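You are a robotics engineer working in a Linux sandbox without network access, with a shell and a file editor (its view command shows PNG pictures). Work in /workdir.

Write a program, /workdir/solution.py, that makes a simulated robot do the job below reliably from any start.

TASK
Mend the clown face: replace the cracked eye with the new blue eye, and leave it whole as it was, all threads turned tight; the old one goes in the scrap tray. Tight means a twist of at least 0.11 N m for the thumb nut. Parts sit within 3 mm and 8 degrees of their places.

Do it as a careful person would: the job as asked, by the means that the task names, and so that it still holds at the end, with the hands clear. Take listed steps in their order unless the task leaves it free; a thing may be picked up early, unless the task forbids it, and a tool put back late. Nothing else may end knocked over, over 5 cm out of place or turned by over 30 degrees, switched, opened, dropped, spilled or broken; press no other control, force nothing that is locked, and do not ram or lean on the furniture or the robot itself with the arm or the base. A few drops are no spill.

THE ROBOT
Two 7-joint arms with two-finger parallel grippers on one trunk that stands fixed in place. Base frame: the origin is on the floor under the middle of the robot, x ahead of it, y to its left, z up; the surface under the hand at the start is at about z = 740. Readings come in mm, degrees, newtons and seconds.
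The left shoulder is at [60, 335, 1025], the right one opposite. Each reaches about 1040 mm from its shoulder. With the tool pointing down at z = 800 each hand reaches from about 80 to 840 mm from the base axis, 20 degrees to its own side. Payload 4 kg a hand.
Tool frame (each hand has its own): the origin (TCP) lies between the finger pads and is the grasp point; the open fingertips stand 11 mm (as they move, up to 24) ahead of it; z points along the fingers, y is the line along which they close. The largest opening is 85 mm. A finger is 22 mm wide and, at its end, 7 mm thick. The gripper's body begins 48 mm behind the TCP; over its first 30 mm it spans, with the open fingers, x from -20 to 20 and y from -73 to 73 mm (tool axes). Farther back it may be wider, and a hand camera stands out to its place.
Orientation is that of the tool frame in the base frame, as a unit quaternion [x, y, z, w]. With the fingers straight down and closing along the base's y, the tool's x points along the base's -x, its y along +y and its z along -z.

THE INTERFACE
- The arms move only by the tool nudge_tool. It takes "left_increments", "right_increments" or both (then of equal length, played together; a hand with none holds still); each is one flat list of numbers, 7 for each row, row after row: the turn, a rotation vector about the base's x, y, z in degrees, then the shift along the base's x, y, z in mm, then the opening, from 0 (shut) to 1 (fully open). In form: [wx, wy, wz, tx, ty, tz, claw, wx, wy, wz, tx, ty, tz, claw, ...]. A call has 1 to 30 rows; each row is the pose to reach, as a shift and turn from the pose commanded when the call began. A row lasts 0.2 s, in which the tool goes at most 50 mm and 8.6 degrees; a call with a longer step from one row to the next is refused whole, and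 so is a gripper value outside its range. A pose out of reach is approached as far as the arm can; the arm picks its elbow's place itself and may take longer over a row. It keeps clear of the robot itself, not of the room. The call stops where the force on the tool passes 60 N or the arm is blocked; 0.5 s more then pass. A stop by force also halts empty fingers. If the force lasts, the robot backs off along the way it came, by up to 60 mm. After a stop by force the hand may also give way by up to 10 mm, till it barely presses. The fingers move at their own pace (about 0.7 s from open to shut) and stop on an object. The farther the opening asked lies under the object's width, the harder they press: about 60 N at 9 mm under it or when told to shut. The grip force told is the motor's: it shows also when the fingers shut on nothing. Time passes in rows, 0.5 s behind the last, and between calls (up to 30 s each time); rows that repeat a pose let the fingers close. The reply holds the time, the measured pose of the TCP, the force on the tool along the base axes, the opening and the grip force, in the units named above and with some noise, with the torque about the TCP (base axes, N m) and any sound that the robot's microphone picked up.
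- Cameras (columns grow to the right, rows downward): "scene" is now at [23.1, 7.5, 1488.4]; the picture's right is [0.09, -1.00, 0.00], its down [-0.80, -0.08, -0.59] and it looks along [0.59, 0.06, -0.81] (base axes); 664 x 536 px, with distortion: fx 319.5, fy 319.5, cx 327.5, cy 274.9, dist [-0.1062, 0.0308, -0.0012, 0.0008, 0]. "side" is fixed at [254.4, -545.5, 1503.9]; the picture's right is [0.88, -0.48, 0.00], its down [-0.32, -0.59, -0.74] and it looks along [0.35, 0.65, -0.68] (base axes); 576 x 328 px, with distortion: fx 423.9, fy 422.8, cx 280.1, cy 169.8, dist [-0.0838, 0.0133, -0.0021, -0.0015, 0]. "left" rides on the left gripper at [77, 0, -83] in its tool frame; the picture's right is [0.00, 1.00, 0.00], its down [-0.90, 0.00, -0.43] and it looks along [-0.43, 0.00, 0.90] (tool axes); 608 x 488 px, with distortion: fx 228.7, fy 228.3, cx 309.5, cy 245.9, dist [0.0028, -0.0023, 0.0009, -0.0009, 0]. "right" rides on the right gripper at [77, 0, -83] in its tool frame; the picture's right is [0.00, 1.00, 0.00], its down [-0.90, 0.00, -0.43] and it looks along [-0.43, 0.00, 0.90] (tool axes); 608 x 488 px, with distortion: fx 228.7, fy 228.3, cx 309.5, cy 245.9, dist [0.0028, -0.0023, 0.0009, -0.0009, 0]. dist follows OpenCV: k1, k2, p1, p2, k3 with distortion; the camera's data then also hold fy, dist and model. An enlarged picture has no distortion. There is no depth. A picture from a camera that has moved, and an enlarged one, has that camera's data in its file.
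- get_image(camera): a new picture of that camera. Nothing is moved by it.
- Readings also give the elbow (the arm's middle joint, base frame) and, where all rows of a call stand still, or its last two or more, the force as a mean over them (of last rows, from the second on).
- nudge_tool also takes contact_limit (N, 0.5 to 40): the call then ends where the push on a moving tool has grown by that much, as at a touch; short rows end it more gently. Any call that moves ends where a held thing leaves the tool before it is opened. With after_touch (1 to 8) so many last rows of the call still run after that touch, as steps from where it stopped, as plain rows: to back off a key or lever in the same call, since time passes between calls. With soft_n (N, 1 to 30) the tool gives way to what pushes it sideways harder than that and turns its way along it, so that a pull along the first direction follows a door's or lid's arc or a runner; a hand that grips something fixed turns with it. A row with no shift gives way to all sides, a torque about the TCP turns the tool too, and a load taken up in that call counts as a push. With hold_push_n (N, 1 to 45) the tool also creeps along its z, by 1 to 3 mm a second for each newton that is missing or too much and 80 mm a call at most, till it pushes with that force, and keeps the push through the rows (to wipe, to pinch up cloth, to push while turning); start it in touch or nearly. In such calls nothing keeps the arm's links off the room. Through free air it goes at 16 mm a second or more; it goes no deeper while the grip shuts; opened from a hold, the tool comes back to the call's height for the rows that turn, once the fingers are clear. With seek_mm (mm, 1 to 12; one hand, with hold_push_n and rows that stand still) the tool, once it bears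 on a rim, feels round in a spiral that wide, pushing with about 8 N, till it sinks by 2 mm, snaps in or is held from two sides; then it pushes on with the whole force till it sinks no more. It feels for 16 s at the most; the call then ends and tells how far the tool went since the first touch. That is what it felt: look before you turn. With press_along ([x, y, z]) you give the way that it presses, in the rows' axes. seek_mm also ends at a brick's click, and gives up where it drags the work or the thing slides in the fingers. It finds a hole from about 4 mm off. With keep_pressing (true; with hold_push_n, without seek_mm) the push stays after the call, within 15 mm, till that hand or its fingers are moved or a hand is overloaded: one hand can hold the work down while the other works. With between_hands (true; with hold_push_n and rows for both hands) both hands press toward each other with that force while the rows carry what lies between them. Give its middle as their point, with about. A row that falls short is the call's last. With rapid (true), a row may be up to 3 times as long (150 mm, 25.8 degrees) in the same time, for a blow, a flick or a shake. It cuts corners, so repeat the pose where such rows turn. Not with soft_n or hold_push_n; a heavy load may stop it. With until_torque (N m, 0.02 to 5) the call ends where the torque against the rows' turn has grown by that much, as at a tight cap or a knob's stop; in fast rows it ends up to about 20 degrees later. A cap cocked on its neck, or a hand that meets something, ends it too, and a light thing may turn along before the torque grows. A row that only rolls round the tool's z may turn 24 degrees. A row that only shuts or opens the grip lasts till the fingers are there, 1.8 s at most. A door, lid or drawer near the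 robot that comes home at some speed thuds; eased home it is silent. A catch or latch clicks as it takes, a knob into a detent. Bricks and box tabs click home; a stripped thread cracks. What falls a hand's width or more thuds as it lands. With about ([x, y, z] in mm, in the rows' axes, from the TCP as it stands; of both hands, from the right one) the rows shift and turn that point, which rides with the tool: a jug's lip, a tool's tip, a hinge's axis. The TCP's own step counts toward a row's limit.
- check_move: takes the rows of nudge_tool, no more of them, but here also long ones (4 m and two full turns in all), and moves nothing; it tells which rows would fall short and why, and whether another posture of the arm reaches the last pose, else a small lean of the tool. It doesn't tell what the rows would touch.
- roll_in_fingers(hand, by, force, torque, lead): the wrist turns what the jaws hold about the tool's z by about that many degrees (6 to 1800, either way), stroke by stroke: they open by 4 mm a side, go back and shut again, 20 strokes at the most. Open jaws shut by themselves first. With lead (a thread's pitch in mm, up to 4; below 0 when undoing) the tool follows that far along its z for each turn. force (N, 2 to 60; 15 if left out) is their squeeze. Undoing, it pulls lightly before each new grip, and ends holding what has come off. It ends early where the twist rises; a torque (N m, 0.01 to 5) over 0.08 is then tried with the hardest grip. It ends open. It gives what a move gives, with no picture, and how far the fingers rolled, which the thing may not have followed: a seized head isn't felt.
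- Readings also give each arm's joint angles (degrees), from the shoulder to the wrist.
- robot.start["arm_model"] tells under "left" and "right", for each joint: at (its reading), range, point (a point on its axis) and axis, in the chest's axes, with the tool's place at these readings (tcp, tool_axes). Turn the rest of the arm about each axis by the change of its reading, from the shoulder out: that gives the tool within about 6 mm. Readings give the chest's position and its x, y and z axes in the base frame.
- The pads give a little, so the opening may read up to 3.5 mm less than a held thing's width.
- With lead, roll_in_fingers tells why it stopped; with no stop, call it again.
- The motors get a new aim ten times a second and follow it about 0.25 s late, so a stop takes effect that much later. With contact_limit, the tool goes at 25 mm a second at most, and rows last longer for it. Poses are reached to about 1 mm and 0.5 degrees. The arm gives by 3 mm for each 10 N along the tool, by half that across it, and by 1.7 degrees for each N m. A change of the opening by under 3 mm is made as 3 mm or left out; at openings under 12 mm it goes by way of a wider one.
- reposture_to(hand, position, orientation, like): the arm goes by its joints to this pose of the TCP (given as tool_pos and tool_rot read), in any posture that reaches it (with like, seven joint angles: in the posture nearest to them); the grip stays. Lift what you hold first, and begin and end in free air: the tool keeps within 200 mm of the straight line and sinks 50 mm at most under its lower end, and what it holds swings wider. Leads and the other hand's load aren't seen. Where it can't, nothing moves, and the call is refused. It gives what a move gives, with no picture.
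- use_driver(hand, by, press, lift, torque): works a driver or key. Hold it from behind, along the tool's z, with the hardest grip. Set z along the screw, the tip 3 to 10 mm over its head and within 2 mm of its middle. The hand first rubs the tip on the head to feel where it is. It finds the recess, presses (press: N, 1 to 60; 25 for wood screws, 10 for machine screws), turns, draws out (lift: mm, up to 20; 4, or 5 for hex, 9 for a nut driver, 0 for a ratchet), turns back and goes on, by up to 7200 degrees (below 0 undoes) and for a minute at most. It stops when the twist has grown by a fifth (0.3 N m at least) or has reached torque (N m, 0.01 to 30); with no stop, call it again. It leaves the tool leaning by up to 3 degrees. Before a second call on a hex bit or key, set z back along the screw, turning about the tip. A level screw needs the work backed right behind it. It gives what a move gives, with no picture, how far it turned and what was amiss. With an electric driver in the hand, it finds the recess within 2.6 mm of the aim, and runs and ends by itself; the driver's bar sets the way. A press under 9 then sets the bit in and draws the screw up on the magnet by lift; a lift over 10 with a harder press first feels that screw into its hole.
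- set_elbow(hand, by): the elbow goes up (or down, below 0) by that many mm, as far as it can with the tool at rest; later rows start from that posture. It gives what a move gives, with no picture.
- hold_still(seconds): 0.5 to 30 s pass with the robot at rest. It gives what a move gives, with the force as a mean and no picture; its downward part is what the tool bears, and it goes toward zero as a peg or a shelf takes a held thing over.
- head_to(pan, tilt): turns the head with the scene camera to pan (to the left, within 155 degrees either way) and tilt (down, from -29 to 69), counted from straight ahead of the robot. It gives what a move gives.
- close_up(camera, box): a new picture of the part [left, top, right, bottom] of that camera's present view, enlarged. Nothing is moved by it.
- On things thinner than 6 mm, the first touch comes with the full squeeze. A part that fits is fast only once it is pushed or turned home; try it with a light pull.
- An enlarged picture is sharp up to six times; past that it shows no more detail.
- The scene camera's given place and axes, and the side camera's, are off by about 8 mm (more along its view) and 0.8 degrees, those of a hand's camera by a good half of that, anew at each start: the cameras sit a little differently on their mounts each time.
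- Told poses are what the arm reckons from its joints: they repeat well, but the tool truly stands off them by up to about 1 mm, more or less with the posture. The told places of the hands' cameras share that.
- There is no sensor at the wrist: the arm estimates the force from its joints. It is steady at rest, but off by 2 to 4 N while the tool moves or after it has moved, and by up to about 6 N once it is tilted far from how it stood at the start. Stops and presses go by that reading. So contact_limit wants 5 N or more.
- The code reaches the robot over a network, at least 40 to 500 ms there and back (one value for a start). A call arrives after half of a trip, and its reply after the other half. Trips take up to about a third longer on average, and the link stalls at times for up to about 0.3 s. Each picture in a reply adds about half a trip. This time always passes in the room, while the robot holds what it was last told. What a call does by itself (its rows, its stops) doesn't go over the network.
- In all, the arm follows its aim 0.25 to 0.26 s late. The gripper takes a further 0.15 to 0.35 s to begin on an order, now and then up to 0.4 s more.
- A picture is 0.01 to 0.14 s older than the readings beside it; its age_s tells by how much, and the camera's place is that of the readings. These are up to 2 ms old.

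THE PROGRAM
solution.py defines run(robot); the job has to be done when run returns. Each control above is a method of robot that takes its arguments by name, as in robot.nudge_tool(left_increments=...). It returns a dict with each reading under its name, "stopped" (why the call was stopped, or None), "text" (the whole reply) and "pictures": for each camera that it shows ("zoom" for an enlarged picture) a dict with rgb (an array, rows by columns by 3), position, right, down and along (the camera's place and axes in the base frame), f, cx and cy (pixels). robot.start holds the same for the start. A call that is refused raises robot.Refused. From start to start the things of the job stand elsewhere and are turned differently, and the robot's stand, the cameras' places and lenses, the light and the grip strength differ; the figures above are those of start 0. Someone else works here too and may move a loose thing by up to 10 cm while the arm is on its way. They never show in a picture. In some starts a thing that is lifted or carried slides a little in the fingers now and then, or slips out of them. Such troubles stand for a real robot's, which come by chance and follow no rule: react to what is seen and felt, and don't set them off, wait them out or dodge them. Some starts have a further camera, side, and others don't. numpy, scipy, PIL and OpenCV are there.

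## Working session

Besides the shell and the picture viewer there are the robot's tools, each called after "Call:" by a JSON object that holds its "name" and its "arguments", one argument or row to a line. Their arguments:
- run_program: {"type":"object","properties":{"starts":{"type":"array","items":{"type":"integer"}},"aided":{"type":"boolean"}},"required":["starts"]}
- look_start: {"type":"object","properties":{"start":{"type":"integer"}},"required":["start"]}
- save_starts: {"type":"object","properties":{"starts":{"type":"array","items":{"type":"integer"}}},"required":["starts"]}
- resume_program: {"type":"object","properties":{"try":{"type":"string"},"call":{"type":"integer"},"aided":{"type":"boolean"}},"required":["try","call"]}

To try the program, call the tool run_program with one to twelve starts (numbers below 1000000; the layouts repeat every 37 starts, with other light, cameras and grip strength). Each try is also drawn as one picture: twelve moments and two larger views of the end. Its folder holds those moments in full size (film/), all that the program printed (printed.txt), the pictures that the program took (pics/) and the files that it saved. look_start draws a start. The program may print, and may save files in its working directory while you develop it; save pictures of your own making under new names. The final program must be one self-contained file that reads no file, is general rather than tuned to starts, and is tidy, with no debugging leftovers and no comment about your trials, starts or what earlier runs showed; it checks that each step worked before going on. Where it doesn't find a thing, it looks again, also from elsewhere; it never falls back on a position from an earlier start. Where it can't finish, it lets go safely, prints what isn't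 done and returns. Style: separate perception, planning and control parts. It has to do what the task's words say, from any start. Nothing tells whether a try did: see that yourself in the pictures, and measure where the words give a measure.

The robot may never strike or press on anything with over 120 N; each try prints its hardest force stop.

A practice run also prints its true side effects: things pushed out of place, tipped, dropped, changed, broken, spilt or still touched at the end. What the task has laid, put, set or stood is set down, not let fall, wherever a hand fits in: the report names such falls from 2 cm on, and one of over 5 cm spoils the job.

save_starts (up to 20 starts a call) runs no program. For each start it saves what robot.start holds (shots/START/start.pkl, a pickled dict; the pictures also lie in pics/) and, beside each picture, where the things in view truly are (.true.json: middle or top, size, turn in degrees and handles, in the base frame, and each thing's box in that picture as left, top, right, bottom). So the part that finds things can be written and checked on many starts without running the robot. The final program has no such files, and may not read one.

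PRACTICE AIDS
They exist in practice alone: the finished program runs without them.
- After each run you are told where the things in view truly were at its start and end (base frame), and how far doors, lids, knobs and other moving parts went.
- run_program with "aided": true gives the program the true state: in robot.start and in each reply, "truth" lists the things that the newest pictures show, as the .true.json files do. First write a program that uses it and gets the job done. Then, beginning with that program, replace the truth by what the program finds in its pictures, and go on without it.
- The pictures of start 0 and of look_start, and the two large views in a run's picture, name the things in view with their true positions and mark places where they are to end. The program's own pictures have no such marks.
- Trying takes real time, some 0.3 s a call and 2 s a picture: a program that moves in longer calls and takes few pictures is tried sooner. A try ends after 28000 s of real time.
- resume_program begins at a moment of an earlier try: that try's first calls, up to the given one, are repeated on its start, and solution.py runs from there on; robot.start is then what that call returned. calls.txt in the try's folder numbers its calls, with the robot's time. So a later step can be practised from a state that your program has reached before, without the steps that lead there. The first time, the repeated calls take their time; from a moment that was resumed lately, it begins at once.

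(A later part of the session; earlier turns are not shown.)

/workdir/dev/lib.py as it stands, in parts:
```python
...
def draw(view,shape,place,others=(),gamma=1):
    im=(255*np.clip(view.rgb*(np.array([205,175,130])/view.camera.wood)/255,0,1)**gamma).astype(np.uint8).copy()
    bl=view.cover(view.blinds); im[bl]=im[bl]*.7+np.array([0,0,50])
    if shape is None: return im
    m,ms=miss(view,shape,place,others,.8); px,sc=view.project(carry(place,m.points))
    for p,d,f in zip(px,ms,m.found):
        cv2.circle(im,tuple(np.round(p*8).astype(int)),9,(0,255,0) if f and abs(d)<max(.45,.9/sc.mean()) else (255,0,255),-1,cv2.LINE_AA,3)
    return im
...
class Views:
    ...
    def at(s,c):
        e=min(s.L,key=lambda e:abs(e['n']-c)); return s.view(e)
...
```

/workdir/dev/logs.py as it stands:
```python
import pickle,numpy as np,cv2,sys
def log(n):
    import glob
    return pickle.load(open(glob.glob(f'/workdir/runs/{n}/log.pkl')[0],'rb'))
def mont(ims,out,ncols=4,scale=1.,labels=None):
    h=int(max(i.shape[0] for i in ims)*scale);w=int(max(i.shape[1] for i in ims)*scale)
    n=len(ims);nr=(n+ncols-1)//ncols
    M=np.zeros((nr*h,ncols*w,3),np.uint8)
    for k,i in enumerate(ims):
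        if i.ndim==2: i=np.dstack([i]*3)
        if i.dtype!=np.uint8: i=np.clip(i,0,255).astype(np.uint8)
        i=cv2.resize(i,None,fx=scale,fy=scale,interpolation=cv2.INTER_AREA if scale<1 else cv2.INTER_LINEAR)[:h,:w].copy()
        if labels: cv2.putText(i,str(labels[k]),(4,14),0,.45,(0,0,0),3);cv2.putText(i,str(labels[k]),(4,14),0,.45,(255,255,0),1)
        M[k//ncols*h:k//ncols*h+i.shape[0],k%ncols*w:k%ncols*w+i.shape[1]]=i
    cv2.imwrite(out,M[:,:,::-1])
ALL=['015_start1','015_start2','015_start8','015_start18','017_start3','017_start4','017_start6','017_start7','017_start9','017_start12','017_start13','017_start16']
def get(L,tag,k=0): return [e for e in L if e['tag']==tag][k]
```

Call:
{"name": "run_program", "arguments": {
  "starts": [0,1,2,3,4,5,6,7,8,9,11,16],
  "aided": true
}}

```text
start 0: the program ran to its end; ended at 556 s after 315 calls; force stops 0; side effects: none; picture: runs/023_start0/film.png
truly, at the start (base frame, mm): blue eye middle [614.0, -47.0, 804.0], turned -90.0 degrees; blue eye middle [492.0, 14.0, 757.0], turned 76.0 degrees; face plate middle [605.0, -65.0, 818.0], turned -90.0 degrees; cracked eye middle [614.0, -83.0, 804.0], turned -90.0 degrees; mend scrap top [593.0, 78.0, 744.0], turned -128.0 degrees; pinned hair strip middle [541.0, 254.0, 756.0], turned 0.0 degrees; pinned hair strip middle [485.0, 254.0, 756.0], turned 0.0 degrees; pinned hair strip middle [597.0, 254.0, 756.0], turned 0.0 degrees; scrap tray middle [593.0, 78.0, 751.0], turned -128.0 degrees; pinned hair strip middle [653.0, 254.0, 756.0], turned 0.0 degrees; pinned hair strip middle [709.0, 254.0, 756.0], turned 0.0 degrees; pinned hair strip middle [765.0, 254.0, 756.0], turned 0.0 degrees; leaflet middle [843.0, -70.0, 873.0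], turned -84.0 degrees
truly, at the end (base frame, mm): blue eye middle [614.0, -47.0, 804.0], turned -90.0 degrees; blue eye middle [614.0, -83.0, 804.0], turned 25.0 degrees; face plate middle [605.0, -65.0, 818.0], turned -90.0 degrees; cracked eye middle [593.0, 79.0, 761.0], turned -37.0 degrees; mend scrap top [593.0, 78.0, 744.0], turned -128.0 degrees; pinned hair strip middle [485.0, 254.0, 756.0], turned 0.0 degrees; pinned hair strip middle [541.0, 254.0, 756.0], turned 0.0 degrees; pinned hair strip middle [597.0, 254.0, 756.0], turned 0.0 degrees; purple doll t-shirt middle [633.0, -552.0, 761.0], its own corners (two of the hem, then the upper outer ends) [[572.0, -631.0, 742.0], [622.0, -616.0, 762.0], [727.0, -631.0, 743.0], [596.0, -459.0, 741.0]], the middle of its top edge [720.0, -581.0, 748.0], 26% lying open; doll eye box middle [485.0, 670.0, 748.0], turned -6.0 degrees; pinned hair strip middle [653.0, 254.0, 756.0], turned 0.0 degrees
The clown face is mended, and the cracked eye is in the scrap tray.

start 1: the program ran to its end; ended at 1079 s after 568 calls; force stops 0; side effects: none; picture: runs/023_start1/film.png
truly, at the start (base frame, mm): blue eye middle [664.0, 103.0, 804.0], turned -90.0 degrees; blue eye middle [697.0, -62.0, 757.0], turned -16.0 degrees; face plate middle [655.0, 85.0, 818.0], turned -90.0 degrees; mend scrap top [656.0, 232.0, 744.0], turned 53.0 degrees; pinned hair strip middle [535.0, 404.0, 756.0], turned 0.0 degrees; scrap tray middle [656.0, 232.0, 751.0], turned 53.0 degrees; pinned hair strip middle [591.0, 404.0, 756.0], turned 0.0 degrees
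truly, at the end (base frame, mm): blue eye middle [664.0, 103.0, 804.0], turned -90.0 degrees; blue eye middle [683.0, 16.0, 755.0], turned 57.0 degrees; eye clamp middle [535.0, -35.0, 744.0], turned -90.0 degrees; thumb nut middle [635.0, -35.0, 745.0], turned -11.0 degrees; face plate middle [484.0, 85.0, 766.0], turned -89.0 degrees; cracked eye middle [654.0, 232.0, 761.0], turned -147.0 degrees; mend scrap top [656.0, 232.0, 744.0], turned 53.0 degrees; pinned hair strip middle [535.0, 404.0, 756.0], turned 0.0 degrees; pinned hair strip middle [591.0, 404.0, 756.0], turned 0.0 degrees; pinned hair strip middle [647.0, 404.0, 756.0], turned 0.0 degrees; purple doll t-shirt middle [683.0, -402.0, 761.0], its own corners (two of the hem, then the upper outer ends) [[622.0, -481.0, 742.0], [672.0, -466.0, 762.0], [777.0, -481.0, 743.0], [646.0, -309.0, 741.0]], the middle of its top edge [770.0, -431.0, 748.0], 26% lying open
Gave up: the new eye is not where it should be. Not done: putting in the new eye; putting the eye clamp back; turning the thumb nut tight; snapping the face plate on; making sure that the cracked eye is in the tray.

start 2: the program ran to its end; ended at 653 s after 375 calls; force stops 0; side effects: none; picture: runs/023_start2/film.png
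truly, at the start (base frame, mm): blue eye middle [664.0, -47.0, 804.0], turned -90.0 degrees; blue eye middle [743.0, 31.0, 757.0], turned -15.0 degrees; face plate middle [655.0, -65.0, 818.0], turned -90.0 degrees; cracked eye middle [664.0, -83.0, 804.0], turned -90.0 degrees; mend scrap top [682.0, -218.0, 744.0], turned 5.0 degrees; pinned hair strip middle [535.0, 254.0, 756.0], turned 0.0 degrees; pinned hair strip middle [591.0, 254.0, 756.0], turned 0.0 degrees; scrap tray middle [682.0, -218.0, 751.0], turned 5.0 degrees; pinned hair strip middle [647.0, 254.0, 756.0], turned 0.0 degrees
truly, at the end (base frame, mm): blue eye middle [665.0, -46.0, 804.0], turned -90.0 degrees; blue eye middle [665.0, -82.0, 804.0], turned -96.0 degrees; face plate middle [655.0, -65.0, 818.0], turned -91.0 degrees; cracked eye middle [680.0, -217.0, 761.0], turned -57.0 degrees; mend scrap top [682.0, -217.0, 744.0], turned 5.0 degrees; pinned hair strip middle [535.0, 254.0, 756.0], turned 0.0 degrees; pinned hair strip middle [591.0, 254.0, 756.0], turned 0.0 degrees; pinned hair strip middle [647.0, 254.0, 756.0], turned 0.0 degrees
The clown face is mended, and the cracked eye is in the scrap tray.

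start 3: the program ran to its end; ended at 621 s after 301 calls; force stops 0; side effects: none; picture: runs/023_start3/film.png
truly, at the start (base frame, mm): blue eye middle [664.0, 3.0, 804.0], turned -90.0 degrees; blue eye middle [529.0, 108.0, 757.0], turned -92.0 degrees; face plate middle [655.0, -15.0, 818.0], turned -90.0 degrees; mend scrap top [504.0, -57.0, 744.0], turned 33.0 degrees; scrap tray middle [504.0, -57.0, 751.0], turned 33.0 degrees; pinned hair strip middle [535.0, 304.0, 756.0], turned 0.0 degrees; pinned hair strip middle [591.0, 304.0, 756.0], turned 0.0 degrees; pinned hair strip middle [647.0, 304.0, 756.0], turned 0.0 degrees
truly, at the end (base frame, mm): blue eye middle [664.0, 3.0, 804.0], turned -90.0 degrees; blue eye middle [664.0, -33.0, 804.0], turned -145.0 degrees; face plate middle [655.0, -15.0, 818.0], turned -90.0 degrees; cracked eye middle [503.0, -57.0, 761.0], turned -38.0 degrees; mend scrap top [504.0, -57.0, 744.0], turned 33.0 degrees; pinned hair strip middle [535.0, 304.0, 756.0], turned 0.0 degrees; pinned hair strip middle [591.0, 304.0, 756.0], turned 0.0 degrees; pinned hair strip middle [647.0, 304.0, 756.0], turned 0.0 degrees
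The clown face is mended, and the cracked eye is in the scrap tray.

start 4: the program ran to its end; ended at 1029 s after 751 calls; force stops 0; side effects: mend eye old was dropped, not set down; picture: runs/023_start4/film.png
truly, at the start (base frame, mm): blue eye middle [614.0, 53.0, 804.0], turned -90.0 degrees; blue eye middle [562.0, 183.0, 757.0], turned 152.0 degrees; face plate middle [605.0, 35.0, 818.0], turned -90.0 degrees; mend scrap top [528.0, -114.0, 744.0], turned -97.0 degrees; pinned hair strip middle [485.0, 354.0, 756.0], turned 0.0 degrees; pinned hair strip middle [541.0, 354.0, 756.0], turned 0.0 degrees; pinned hair strip middle [597.0, 354.0, 756.0], turned 0.0 degrees; pinned hair strip middle [653.0, 354.0, 756.0], turned 0.0 degrees; scrap tray middle [528.0, -114.0, 751.0], turned -97.0 degrees; pinned hair strip middle [709.0, 354.0, 756.0], turned 0.0 degrees; pinned hair strip middle [765.0, 354.0, 756.0], turned 0.0 degrees
truly, at the end (base frame, mm): blue eye middle [614.0, 53.0, 804.0], turned -90.0 degrees; blue eye middle [562.0, 183.0, 757.0], turned 152.0 degrees; eye clamp middle [655.0, 175.0, 744.0], turned -90.0 degrees; thumb nut middle [625.0, -85.0, 745.0], turned -13.0 degrees; face plate middle [435.0, 36.0, 766.0], turned -90.0 degrees; cracked eye middle [523.0, -108.0, 761.0], turned -57.0 degrees; mend scrap top [528.0, -114.0, 744.0], turned -97.0 degrees; pinned hair strip middle [485.0, 354.0, 756.0], turned 0.0 degrees; pinned hair strip middle [541.0, 354.0, 756.0], turned 0.0 degrees; pinned hair strip middle [597.0, 354.0, 756.0], turned 0.0 degrees; purple doll t-shirt middle [633.0, -452.0, 761.0], its own corners (two of the hem, then the upper outer ends) [[572.0, -531.0, 742.0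], [622.0, -516.0, 762.0], [727.0, -531.0, 743.0], [596.0, -359.0, 741.0]], the middle of its top edge [720.0, -481.0, 748.0], 26% lying open; pinned hair strip middle [653.0, 354.0, 756.0], turned 0.0 degrees
Gave up: the cracked eye is nowhere to be seen. Not done: putting the cracked eye into the scrap tray; putting in the new eye; putting the eye clamp back; turning the thumb nut tight; snapping the face plate on; making sure that the cracked eye is in the tray.

start 5: the program ran to its end; ended at 782 s after 393 calls; force stops 0; side effects: none; picture: runs/023_start5/film.png
truly, at the start (base frame, mm): blue eye middle [614.0, -47.0, 804.0], turned -90.0 degrees; blue eye middle [495.0, -12.0, 757.0], turned 64.0 degrees; face plate middle [605.0, -65.0, 818.0], turned -90.0 degrees; cracked eye middle [614.0, -83.0, 804.0], turned -90.0 degrees; mend scrap top [588.0, 87.0, 744.0], turned -121.0 degrees; pinned hair strip middle [541.0, 254.0, 756.0], turned 0.0 degrees; pinned hair strip middle [485.0, 254.0, 756.0], turned 0.0 degrees; scrap tray middle [588.0, 87.0, 751.0], turned -121.0 degrees; pinned hair strip middle [597.0, 254.0, 756.0], turned 0.0 degrees; pinned hair strip middle [653.0, 254.0, 756.0], turned 0.0 degrees; pinned hair strip middle [709.0, 254.0, 756.0], turned 0.0 degrees; pinned hair strip middle [765.0, 254.0, 756.0], turned 0.0 degrees; leaflet middle [816.0, -118.0, 873.0], turned -89.0 degrees
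truly, at the end (base frame, mm): blue eye middle [614.0, -47.0, 804.0], turned -90.0 degrees; blue eye middle [614.0, -83.0, 804.0], turned 12.0 degrees; face plate middle [605.0, -65.0, 818.0], turned -90.0 degrees; cracked eye middle [588.0, 87.0, 761.0], turned -41.0 degrees; mend scrap top [588.0, 87.0, 744.0], turned -121.0 degrees; pinned hair strip middle [485.0, 254.0, 756.0], turned 0.0 degrees; pinned hair strip middle [541.0, 254.0, 756.0], turned 0.0 degrees; pinned hair strip middle [597.0, 254.0, 756.0], turned 0.0 degrees; purple doll t-shirt middle [633.0, -552.0, 761.0], its own corners (two of the hem, then the upper outer ends) [[572.0, -631.0, 742.0], [622.0, -616.0, 762.0], [727.0, -631.0, 743.0], [596.0, -459.0, 741.0]], the middle of its top edge [720.0, -581.0, 748.0], 26% lying open; doll eye box middle [485.0, 670.0, 748.0], turned -6.0 degrees; pinned hair strip middle [653.0, 254.0, 756.0], turned 0.0 degrees
The clown face is mended, and the cracked eye is in the scrap tray.

start 6: the program ran to its end; ended at 1009 s after 723 calls; force stops 0; side effects: none; picture: runs/023_start6/film.png
truly, at the start (base frame, mm): blue eye middle [678.0, 204.0, 757.0], turned 167.0 degrees; face plate middle [655.0, 35.0, 818.0], turned -90.0 degrees; cracked eye middle [664.0, 17.0, 804.0], turned -90.0 degrees; mend scrap top [540.0, 98.0, 744.0], turned -101.0 degrees; pinned hair strip middle [535.0, 354.0, 756.0], turned 0.0 degrees; pinned hair strip middle [591.0, 354.0, 756.0], turned 0.0 degrees; pinned hair strip middle [647.0, 354.0, 756.0], turned 0.0 degrees; scrap tray middle [540.0, 98.0, 751.0], turned -101.0 degrees; pinned hair strip middle [703.0, 354.0, 756.0], turned 0.0 degrees; pinned hair strip middle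 [759.0, 354.0, 756.0], turned 0.0 degrees; pinned hair strip middle [815.0, 354.0, 756.0], turned 0.0 degrees
truly, at the end (base frame, mm): blue eye middle [664.0, 53.0, 804.0], turned -90.0 degrees; blue eye middle [679.0, 212.0, 757.0], turned 175.0 degrees; eye clamp middle [652.0, 35.0, 798.0], turned -90.0 degrees; thumb nut middle [634.0, 35.0, 807.0], turned -90.0 degrees; face plate middle [628.0, 155.0, 767.0], turned 83.0 degrees; cracked eye middle [664.0, 17.0, 804.0], turned -91.0 degrees; mend scrap top [540.0, 98.0, 744.0], turned -101.0 degrees; pinned hair strip middle [535.0, 354.0, 756.0], turned 0.0 degrees; pinned hair strip middle [591.0, 354.0, 756.0], turned 0.0 degrees; pinned hair strip middle [647.0, 354.0, 756.0], turned 0.0 degrees; purple doll t-shirt middle [683.0, -452.0, 761.0], its own corners (two of the hem, then the upper outer ends) [[622.0, -531.0, 742.0], [672.0, -516.0, 762.0], [777.0, -531.0, 743.0], [646.0, -359.0, 741.0]], the middle of its top edge [770.0, -481.0, 748.0], 26% lying open
Gave up: the face plate is nowhere to be seen. Not done: taking off the face plate; telling the cracked eye from the good one; taking off the thumb nut; taking off the eye clamp; putting the cracked eye into the scrap tray; putting in the new eye; putting the eye clamp back; turning the thumb nut tight; snapping the face plate on; making sure that the cracked eye is in the tray.

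start 7: the program ran to its end; ended at 1233 s after 709 calls; force stops 0; side effects: none; picture: runs/023_start7/film.png
truly, at the start (base frame, mm): blue eye middle [664.0, 53.0, 804.0], turned -90.0 degrees; blue eye middle [495.0, 137.0, 757.0], turned -37.0 degrees; face plate middle [655.0, 35.0, 818.0], turned -90.0 degrees; cracked eye middle [664.0, 17.0, 804.0], turned -90.0 degrees; mend scrap top [713.0, -84.0, 744.0], turned 7.0 degrees; pinned hair strip middle [535.0, 354.0, 756.0], turned 0.0 degrees; pinned hair strip middle [591.0, 354.0, 756.0], turned 0.0 degrees; pinned hair strip middle [647.0, 354.0, 756.0], turned 0.0 degrees; scrap tray middle [713.0, -84.0, 751.0], turned 7.0 degrees
truly, at the end (base frame, mm): blue eye middle [664.0, 53.0, 804.0], turned -90.0 degrees; blue eye middle [495.0, 137.0, 757.0], turned -37.0 degrees; eye clamp middle [652.0, 35.0, 798.0], turned -90.0 degrees; thumb nut middle [634.0, 35.0, 807.0], turned -90.0 degrees; face plate middle [570.0, 22.0, 790.0], turned -91.0 degrees; cracked eye middle [664.0, 17.0, 804.0], turned -90.0 degrees; mend scrap top [713.0, -84.0, 744.0], turned 7.0 degrees; pinned hair strip middle [535.0, 354.0, 756.0], turned 0.0 degrees; pinned hair strip middle [591.0, 354.0, 756.0], turned 0.0 degrees; pinned hair strip middle [647.0, 354.0, 756.0], turned 0.0 degrees; purple doll t-shirt middle [683.0, -452.0, 761.0], its own corners (two of the hem, then the upper outer ends) [[622.0, -531.0, 742.0], [672.0, -516.0, 762.0], [777.0, -531.0, 743.0], [646.0, -359.0, 741.0]], the middle of its top edge [770.0, -481.0, 748.0], 26% lying open
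Gave up: the face plate is nowhere to be seen. Not done: taking off the face plate; telling the cracked eye from the good one; taking off the thumb nut; taking off the eye clamp; putting the cracked eye into the scrap tray; putting in the new eye; putting the eye clamp back; turning the thumb nut tight; snapping the face plate on; making sure that the cracked eye is in the tray.

start 8: the program ran to its end; ended at 755 s after 412 calls; force stops 0; side effects: none; picture: runs/023_start8/film.png
truly, at the start (base frame, mm): blue eye middle [664.0, 3.0, 804.0], turned -90.0 degrees; blue eye middle [763.0, -31.0, 757.0], turned -134.0 degrees; face plate middle [655.0, -15.0, 818.0], turned -90.0 degrees; cracked eye middle [664.0, -33.0, 804.0], turned -90.0 degrees; mend scrap top [666.0, 123.0, 744.0], turned -51.0 degrees; pinned hair strip middle [535.0, 304.0, 756.0], turned 0.0 degrees; pinned hair strip middle [591.0, 304.0, 756.0], turned 0.0 degrees; scrap tray middle [666.0, 123.0, 751.0], turned -51.0 degrees; pinned hair strip middle [647.0, 304.0, 756.0], turned 0.0 degrees; pinned hair strip middle [703.0, 304.0, 756.0], turned 0.0 degrees
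truly, at the end (base frame, mm): blue eye middle [664.0, 3.0, 804.0], turned -90.0 degrees; blue eye middle [664.0, -33.0, 804.0], turned 166.0 degrees; face plate middle [655.0, -15.0, 818.0], turned -91.0 degrees; cracked eye middle [667.0, 125.0, 761.0], turned -19.0 degrees; mend scrap top [666.0, 123.0, 744.0], turned -51.0 degrees; pinned hair strip middle [535.0, 304.0, 756.0], turned 0.0 degrees; pinned hair strip middle [591.0, 304.0, 756.0], turned 0.0 degrees; pinned hair strip middle [647.0, 304.0, 756.0], turned 0.0 degrees
The clown face is mended, and the cracked eye is in the scrap tray.

start 9: the program ran to its end; ended at 1131 s after 730 calls; force stops 0; side effects: none; picture: runs/023_start9/film.png
truly, at the start (base frame, mm): blue eye middle [614.0, 3.0, 804.0], turned -90.0 degrees; blue eye middle [627.0, 150.0, 757.0], turned -8.0 degrees; face plate middle [605.0, -15.0, 818.0], turned -90.0 degrees; cracked eye middle [614.0, -33.0, 804.0], turned -90.0 degrees; mend scrap top [582.0, -158.0, 744.0], turned -146.0 degrees; pinned hair strip middle [485.0, 304.0, 756.0], turned 0.0 degrees; pinned hair strip middle [541.0, 304.0, 756.0], turned 0.0 degrees; pinned hair strip middle [597.0, 304.0, 756.0], turned 0.0 degrees; pinned hair strip middle [653.0, 304.0, 756.0], turned 0.0 degrees; pinned hair strip middle [709.0, 304.0, 756.0], turned 0.0 degrees; pinned hair strip middle [765.0, 304.0, 756.0], turned 0.0 degrees; scrap tray middle [582.0, -158.0, 751.0], turned -146.0 degrees; leaflet middle [778.0, -42.0, 873.0], turned -89.0 degrees
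truly, at the end (base frame, mm): blue eye middle [614.0, 3.0, 804.0], turned -90.0 degrees; blue eye middle [627.0, 150.0, 757.0], turned -8.0 degrees; eye clamp middle [476.0, 105.0, 744.0], turned -90.0 degrees; thumb nut middle [574.0, 106.0, 745.0], turned 67.0 degrees; face plate middle [435.0, -15.0, 766.0], turned -89.0 degrees; cracked eye middle [613.0, -29.0, 807.0], turned -82.0 degrees; mend scrap top [582.0, -158.0, 744.0], turned -146.0 degrees; pinned hair strip middle [485.0, 304.0, 756.0], turned 0.0 degrees; pinned hair strip middle [541.0, 304.0, 756.0], turned 0.0 degrees; pinned hair strip middle [597.0, 304.0, 756.0], turned 0.0 degrees; purple doll t-shirt middle [633.0, -502.0, 761.0], its own corners (two of the hem, then the upper outer ends) [[572.0, -581.0, 742.0], [622.0, -566.0, 762.0], [727.0, -581.0, 743.0], [596.0, -409.0, 741.0]], the middle of its top edge [720.0, -531.0, 748.0], 26% lying open; pinned hair strip middle [653.0, 304.0, 756.0], turned 0.0 degrees
Gave up: the cracked eye is nowhere to be seen. Not done: putting the cracked eye into the scrap tray; putting in the new eye; putting the eye clamp back; turning the thumb nut tight; snapping the face plate on; making sure that the cracked eye is in the tray.

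start 11: the program ran to its end; ended at 667 s after 372 calls; force stops 0; side effects: none; picture: runs/023_start11/film.png
truly, at the start (base frame, mm): blue eye middle [664.0, 53.0, 804.0], turned -90.0 degrees; blue eye middle [512.0, 83.0, 757.0], turned -32.0 degrees; face plate middle [655.0, 35.0, 818.0], turned -90.0 degrees; cracked eye middle [664.0, 17.0, 804.0], turned -90.0 degrees; mend scrap top [489.0, -28.0, 744.0], turned -100.0 degrees; pinned hair strip middle [535.0, 354.0, 756.0], turned 0.0 degrees; pinned hair strip middle [591.0, 354.0, 756.0], turned 0.0 degrees; pinned hair strip middle [647.0, 354.0, 756.0], turned 0.0 degrees; scrap tray middle [489.0, -28.0, 751.0], turned -100.0 degrees; pinned hair strip middle [703.0, 354.0, 756.0], turned 0.0 degrees; pinned hair strip middle [759.0, 354.0, 756.0], turned 0.0 degrees; pinned hair strip middle [815.0, 354.0, 756.0], turned 0.0 degrees
truly, at the end (base frame, mm): blue eye middle [664.0, 53.0, 804.0], turned -89.0 degrees; blue eye middle [664.0, 17.0, 804.0], turned 27.0 degrees; face plate middle [655.0, 35.0, 818.0], turned -89.0 degrees; cracked eye middle [490.0, -28.0, 761.0], turned -147.0 degrees; mend scrap top [489.0, -28.0, 744.0], turned -100.0 degrees; pinned hair strip middle [535.0, 354.0, 756.0], turned 0.0 degrees; pinned hair strip middle [591.0, 354.0, 756.0], turned 0.0 degrees; pinned hair strip middle [647.0, 354.0, 756.0], turned 0.0 degrees; purple doll t-shirt middle [683.0, -452.0, 761.0], its own corners (two of the hem, then the upper outer ends) [[622.0, -531.0, 742.0], [672.0, -516.0, 762.0], [777.0, -531.0, 743.0], [646.0, -359.0, 741.0]], the middle of its top edge [770.0, -481.0, 748.0], 26% lying open
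The clown face is mended, and the cracked eye is in the scrap tray.

start 16: the program ran to its end; ended at 687 s after 392 calls; force stops 0; side effects: none; picture: runs/023_start16/film.png
truly, at the start (base frame, mm): blue eye middle [614.0, -47.0, 804.0], turned -90.0 degrees; blue eye middle [656.0, -184.0, 757.0], turned 80.0 degrees; face plate middle [605.0, -65.0, 818.0], turned -90.0 degrees; cracked eye middle [614.0, -83.0, 804.0], turned -90.0 degrees; mend scrap top [448.0, -94.0, 744.0], turned -85.0 degrees; purple doll t-shirt middle [633.0, -552.0, 761.0], its own corners (two of the hem, then the upper outer ends) [[572.0, -631.0, 742.0], [622.0, -616.0, 762.0], [727.0, -631.0, 743.0], [596.0, -459.0, 741.0]], the middle of its top edge [720.0, -581.0, 748.0], 26% lying open; pinned hair strip middle [485.0, 254.0, 756.0], turned 0.0 degrees; scrap tray middle [448.0, -94.0, 751.0], turned -85.0 degrees; pinned hair strip middle [541.0, 254.0, 756.0], turned 0.0 degrees; leaflet middle [793.0, -141.0, 873.0], turned -90.0 degrees; pinned hair strip middle [597.0, 254.0, 756.0], turned 0.0 degrees; pinned hair strip middle [653.0, 254.0, 756.0], turned 0.0 degrees
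truly, at the end (base frame, mm): blue eye middle [614.0, -47.0, 804.0], turned -91.0 degrees; blue eye middle [614.0, -83.0, 804.0], turned 30.0 degrees; face plate middle [605.0, -65.0, 818.0], turned -89.0 degrees; cracked eye middle [449.0, -94.0, 761.0], turned -44.0 degrees; mend scrap top [448.0, -94.0, 744.0], turned -85.0 degrees; pinned hair strip middle [485.0, 254.0, 756.0], turned 0.0 degrees; pinned hair strip middle [541.0, 254.0, 756.0], turned 0.0 degrees; pinned hair strip middle [597.0, 254.0, 756.0], turned 0.0 degrees; purple doll t-shirt middle [633.0, -552.0, 761.0], its own corners (two of the hem, then the upper outer ends) [[572.0, -631.0, 742.0], [622.0, -616.0, 762.0], [727.0, -631.0, 743.0], [596.0, -459.0, 741.0]], the middle of its top edge [720.0, -581.0, 748.0], 26% lying open; doll eye box middle [485.0, 670.0, 748.0], turned -6.0 degrees; pinned hair strip middle [653.0, 254.0, 756.0], turned 0.0 degrees
The clown face is mended, and the cracked eye is in the scrap tray.
```

```bash
cd /workdir && python3 dev/sm.py 023 | cut -c1-210
```

```text
## 023_start0 [ 556 c315]  The clown face is mended, and the cracke cal 0.97 snap 35.1N g49.6 | pPa0.4 nPa1.1 nPa0.0 cPa-0.1 eSc0.3 eSe-0.3 cSe-0.2 nSe-0.5 pSe-0.5 | 1/-0.02 0/-0.18 0/-0.15 1/-0.21
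      [ 0 c0] INJECT plan 0 [('overturn', 1)]
      66c53 slid face plate Hold(0.90 pinch[ 0.14 -0.17 15.72] swing1.5) err[ 0.3 -0.8  1. ] yaw-89.0 tilt1
      [ 231 c116] INJECT overturn
      [ 243 c126] !! SETBACK the thumb nut cannot be put down as it is held
## 023_start1 [1079 c568]  Gave up: the new eye is not where it sho cal 0.99 snap  | pPa0.2 nPa0.7 cPa-0.2 eSc0.2 |
      [ 0 c0] INJECT plan 1 [('drop', 'new eye', 'Seat', 0)]
      91c53 slid face plate Hold(0.87 pinch[-0.17 -0.05 16.19] swing1.4) err[0.9 0.  0.2] yaw-89.0 tilt0
      [ 359 c167] INJECT drop ('drop', 'new eye', 'Seat', 0) [694.3 -62.3 849.6]
      [ 363 c169] !! SETBACK the part slipped out of the fingers (injected)
      375c177 low recognise new eye 0.50
      [ 452 c219] !! SETBACK the new eye is nowhere to be seen
      465c227 low recognise new eye 0.50
      [ 525 c259] !! SETBACK the new eye is nowhere to be seen
      [ 538 c268] > check_move left hand would fall short: row 7, 8, 9 (row 7: joint 4 at its end (1 is at the shoulder)
## 023_start2 [ 653 c375]  The clown face is mended, and the cracke cal 0.98 snap 38.0N g42.0 | pPa0.4 nPa0.5 cPa-0.0 eSc6.5 ePa6.1 ePa29.4 eSc0.1 eSe0.2 cSe18.6 cSe0.2 nSe-0.7 pSe-0.2 | 28/-0.25 2/-0.32 1/-0.1
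      [ 0 c0] INJECT plan 2 [('drop', 'cracked eye', 'Scrap', 0.6)]
      65c53 slid face plate Hold(0.87 pinch[-0.03 -0.07 16.17] swing2.5) err[ 0.6 -0.6  0.6] yaw-89.0 tilt2
      [ 280 c149] INJECT drop ('drop', 'cracked eye', 'Scrap', 0.6) [ 674.7 -164.5 867.1]
      [ 283 c151] !! SETBACK the part slipped out of the fingers (injected)
      311c174 slid cracked eye Hold(0.74 pinch[ 0.65  0.1  14.82] swing69.8) err[-0.7  0.7 -0.8] yaw16.0 tilt94
      [ 324 c181] !! SETBACK the cracked eye does not go down into its place
      [ 335 c189] !! SETBACK the cracked eye does not go down into its place
      [ 423 c255] > nudge_tool the right tool went since the first touch: [-0.2, 0.1, -18.5] | stopped in row 2 (right hand): it sank and bears again, or is held from two sides
      622c353 slid face plate Hold(0.89 pinch[ 0.82  0.09 15.91] swing-0.9) err[0.6 0.3 0.3] yaw-90.0 tilt2
## 023_start3 [ 621 c301]  The clown face is mended, and the cracke cal 0.97 snap 17.5N g24.0 | pPa0.3 nPa-0.1 cPa-0.1 eSc0.5 cSe-0.3 nSe-0.7 pSe-0.6 | 0/-0.05 1/-0.1 0/-0.09 1/-0.02
      [ 0 c0] INJECT plan 3 [('drop', 'new eye', 'Seat', 1)]
      72c53 slid face plate Hold(0.94 pinch[-0.35  0.11 16.47] swing-3.3) err[-0.1  1.1  0.1] yaw-89.0 tilt4
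      [ 340 c171] INJECT drop ('drop', 'new eye', 'Seat', 1) [663.3 -32.9 869.4]
      [ 343 c173] !! SETBACK the part slipped out of the fingers (injected)
## 023_start4 [1029 c751]  Gave up: the cracked eye is nowhere to b cal 0.99 snap  | pPa-0.1 nPa0.3 cPa-0.2 |
      [ 0 c0] INJECT plan 4 [('drop', 'cracked eye', 'Scrap', 1)]
      63c53 slid face plate Hold(0.91 pinch[ 0.26  0.06 16.47] swing1.4) err[ 1.5 -0.2  0.8] yaw-89.0 tilt0
      [ 272 c152] INJECT drop ('drop', 'cracked eye', 'Scrap', 1) [ 528.7 -113.7 877.3]
      [ 273 c153] > nudge_tool heard: thud [528.7, -113.6, 877.3] F [-2.0, -0.7, -2.2] Tz 0.14 o 30.3 g 0.1 yaw -0.2
      [ 274 c154] !! SETBACK the part slipped out of the fingers (injected)
      348c216 low recognise cracked eye 0.33
      [ 348 c217] !! SETBACK the cracked eye is nowhere to be seen
      400c259 low recognise cracked eye 0.41
      411c265 low recognise cracked eye 0.00
## 023_start5 [ 782 c393]  The clown face is mended, and the cracke cal 0.97 snap 30.2N g36.0 | pPa-0.1 nPa0.2 cPa-0.1 eSc0.7 eSe-0.0 nSe-0.5 pSe-0.4 | 59/0.13 3/-0.15 6/0.18 5/0.03 4/-0.11
      [ 0 c0] INJECT plan 5 [('drop', 'thumb nut', 'Parking', 0), ('drop', 'eye clamp', 'Seat', 1)]
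      71c53 slid face plate Hold(0.92 pinch[ 0.51  0.1  16.87] swing2.4) err[0.6 0.3 0.4] yaw-89.0 tilt2
      [ 247 c112] INJECT drop ('drop', 'thumb nut', 'Parking', 0) [584.7 -65.1 852.1]
      [ 250 c114] !! SETBACK the part slipped out of the fingers (injected)
      [ 310 c141] !! SETBACK the thumb nut does not come off
      [ 368 c166] !! SETBACK the thumb nut does not come off
      [ 534 c270] INJECT drop ('drop', 'eye clamp', 'Seat', 1) [585.9 -64.8 858.8]
      [ 537 c272] !! SETBACK the part slipped out of the fingers (injected)
## 023_start6 [1009 c723]  Gave up: the face plate is nowhere to be cal 0.99 snap  | |
      [ 0 c0] INJECT plan 6 [('drop', 'face plate', 'Parking', 0), ('drop', 'face plate', 'Seat', 1)]
      [ 74 c57] INJECT drop ('drop', 'face plate', 'Parking', 0) [647.5 35.4 889.5]
      [ 77 c59] !! SETBACK the part slipped out of the fingers (injected)
      81c63 low refine face plate 0.43
      88c69 low recognise face plate 0.31
      116c90 low recognise face plate 0.24
      116c90 low recognise face plate 0.23
      [ 153 c118] !! SETBACK the face plate is nowhere to be seen
      159c122 low refine face plate 0.42
## 023_start7 [1233 c709]  Gave up: the face plate is nowhere to be cal 0.98 snap  | |
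      [ 0 c0] INJECT plan 7 [('drop', 'face plate', 'Parking', 0.35)]
      [ 78 c52] INJECT drop ('drop', 'face plate', 'Parking', 0.35) [588.5 31.8 882.9]
      [ 81 c54] !! SETBACK the part slipped out of the fingers (injected)
      91c62 low recognise face plate 0.23
      129c85 low recognise face plate 0.21
      149c97 low recognise face plate 0.22
      160c102 low recognise face plate 0.19
      160c102 low recognise face plate 0.24
      [ 179 c112] !! SETBACK the face plate is nowhere to be seen
## 023_start8 [ 754 c412]  The clown face is mended, and the cracke cal 0.97 snap 31.7N g31.9 | pPa0.1 nPa0.0 eSc0.4 eSe-0.3 cPa-0.3 cSe-0.2 nPa0.3 nSe-1.2 nSe5.7 nSe-0.6 pSe-0.3 | 3/-0.26 2/-0.14 2/-0.11 4/-0.
      [ 0 c0] INJECT plan 8 [('drop', 'eye clamp', 'Parking', 0.3), ('drop', 'thumb nut', 'Seat', 0.85)]
      70c53 slid face plate Hold(0.91 pinch[ 0.27 -0.01 16.37] swing4.8) err[ 1.  -0.4  1. ] yaw-90.0 tilt4
      [ 276 c133] INJECT drop ('drop', 'eye clamp', 'Parking', 0.3) [601.8 20.9 857.2]
      [ 280 c135] !! SETBACK the part slipped out of the fingers (injected)
      306c154 low refine scrap tray 0.41
      [ 354 c191] > check_move right hand would fall short: row 4, 5, 6 (row 4: joint 7 at its end (1 is at the shoulder)
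      [ 354 c191] !! SETBACK the eye clamp cannot be put down as it is held
      [ 354 c192] > check_move right hand would fall short: row 4, 5, 6 (row 4: joint 7 at its end (1 is at the shoulder)
      398c223 slid eye clamp Hold(0.98 pinch[-0.11  0.07 16.75] swing-2.5) err[-0.3  0.4  0.1] yaw86.0 tilt178
## 023_start9 [1131 c730]  Gave up: the cracked eye is nowhere to b cal 0.97 snap  | pPa0.5 nPa-0.5 cPa-0.3 |
      [ 0 c0] INJECT plan 9 [('drop', 'cracked eye', 'Scrap', 0), ('drop', 'new eye', 'Seat', 0.8)]
      [ 292 c150] INJECT drop ('drop', 'cracked eye', 'Scrap', 0) [614.1 -32.4 853.8]
      [ 295 c152] !! SETBACK the part slipped out of the fingers (injected)
      300c156 low refine cracked eye 0.54
      307c162 low recognise cracked eye 0.39
      336c183 low recognise cracked eye 0.00
      354c197 low recognise cracked eye 0.48
      354c197 low recognise cracked eye 0.51
      379c216 low recognise cracked eye 0.44
## 023_start11 [ 666 c372]  The clown face is mended, and the cracke cal 0.98 snap 29.5N g42.1 | pPa-0.4 nPa0.0 n_F-0.8 cPa-0.1 eSc0.8 eSe-0.3 cSe-0.0 nSe-0.9 pSe-0.3 | 39/-0.44 3/-0.29 1/-0.45 1/-0.48 1/-0.37
      [ 0 c0] INJECT plan 11 [('overturn', 1)]
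      65c53 slid face plate Hold(0.91 pinch[-0.37  0.08 17.28] swing1.1) err[0.9 0.1 0.9] yaw-90.0 tilt2
      [ 267 c127] INJECT overturn
      [ 296 c148] > check_move left hand would fall short: row 1, 2, 3, 4, 5, 6, 7, 8, 9, 10 (row 1: joint 6, 7 at its end (1 is at the shoulder)
      317c164 slid thumb nut Hold(0.88 pinch[ 7.12  0.21 28.32] swing127.9) err[-0.6  0.1 -0.5] yaw22.0 tilt180
      [ 317 c164] !! SETBACK the thumb nut cannot be put down as it is held
      [ 319 c166] !! SETBACK the part slipped out of the fingers
      368c207 slid cracked eye Hold(0.89 pinch[ 0.67  0.11 16.8 ] swing0.2) err[-1.3  0.4  1.6] yaw-147.0 tilt0
      409c244 slid eye clamp Hold(0.82 pinch[ 0.33 -0.12 16.88] swing0.4) err[-0.6  0.3  1.2] yaw-94.0 tilt2
## 023_start16 [ 687 c392]  The clown face is mended, and the cracke cal 0.96 snap 20.8N g25.0 | pPa-0.3 nPa1.1 cPa-0.3 eSc-0.1 eSe-0.4 cSe0.2 nPa0.8 nPa-0.2 nSe-2.2 pSe-0.4 | 2/-0.06 8/-0.29 8/-0.16 8/-0.2 9/-
      [ 0 c0] INJECT plan 16 [('drop', 'eye clamp', 'Parking', 0), ('drop', 'thumb nut', 'Seat', 1)]
      70c53 slid face plate Hold(0.93 pinch[-0.76 -0.08 16.89] swing1.6) err[ 0.6 -0.5 -0.5] yaw-89.0 tilt1
      [ 265 c131] INJECT drop ('drop', 'eye clamp', 'Parking', 0) [586.8 -64.3 855.8]
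      [ 268 c133] !! SETBACK the part slipped out of the fingers (injected)
      [ 377 c221] INJECT drop ('drop', 'thumb nut', 'Seat', 1) [583.8 -65.6 855.5]
      [ 380 c223] !! SETBACK the part slipped out of the fingers (injected)
      [ 416 c254] !! SETBACK the part slipped out of the fingers
```

```bash
cd /workdir && cat > /tmp/v.py <<'EOF'
import sys
exec(open('/workdir/dev/lib.py').read())
# v.py run:call ...
ims=[]
for a in sys.argv[1:]:
    n,cs=a.split(':'); V=Views(n.replace('_','_start'))
    for c in cs.split(','):
        v=V.at(int(c)); im=draw(v,None,None); im=cv2.resize(im,(400,320),interpolation=cv2.INTER_AREA)
        cv2.putText(im,f'{n} c{v.e["n"]}',(4,16),0,.5,(255,255,0),1); ims.append(im)
while len(ims)%4: ims.append(ims[0]*0)
cv2.imwrite('/tmp/m.png',np.vstack([np.hstack(ims[i:i+4]) for i in range(0,len(ims),4)])[...,::-1])
EOF
python3 /tmp/v.py 023_6:63,66,68,69 023_7:58,60,62,85 023_9:156,159,161,162 023_4:158,161,215,216
```

```text
(no output)
```

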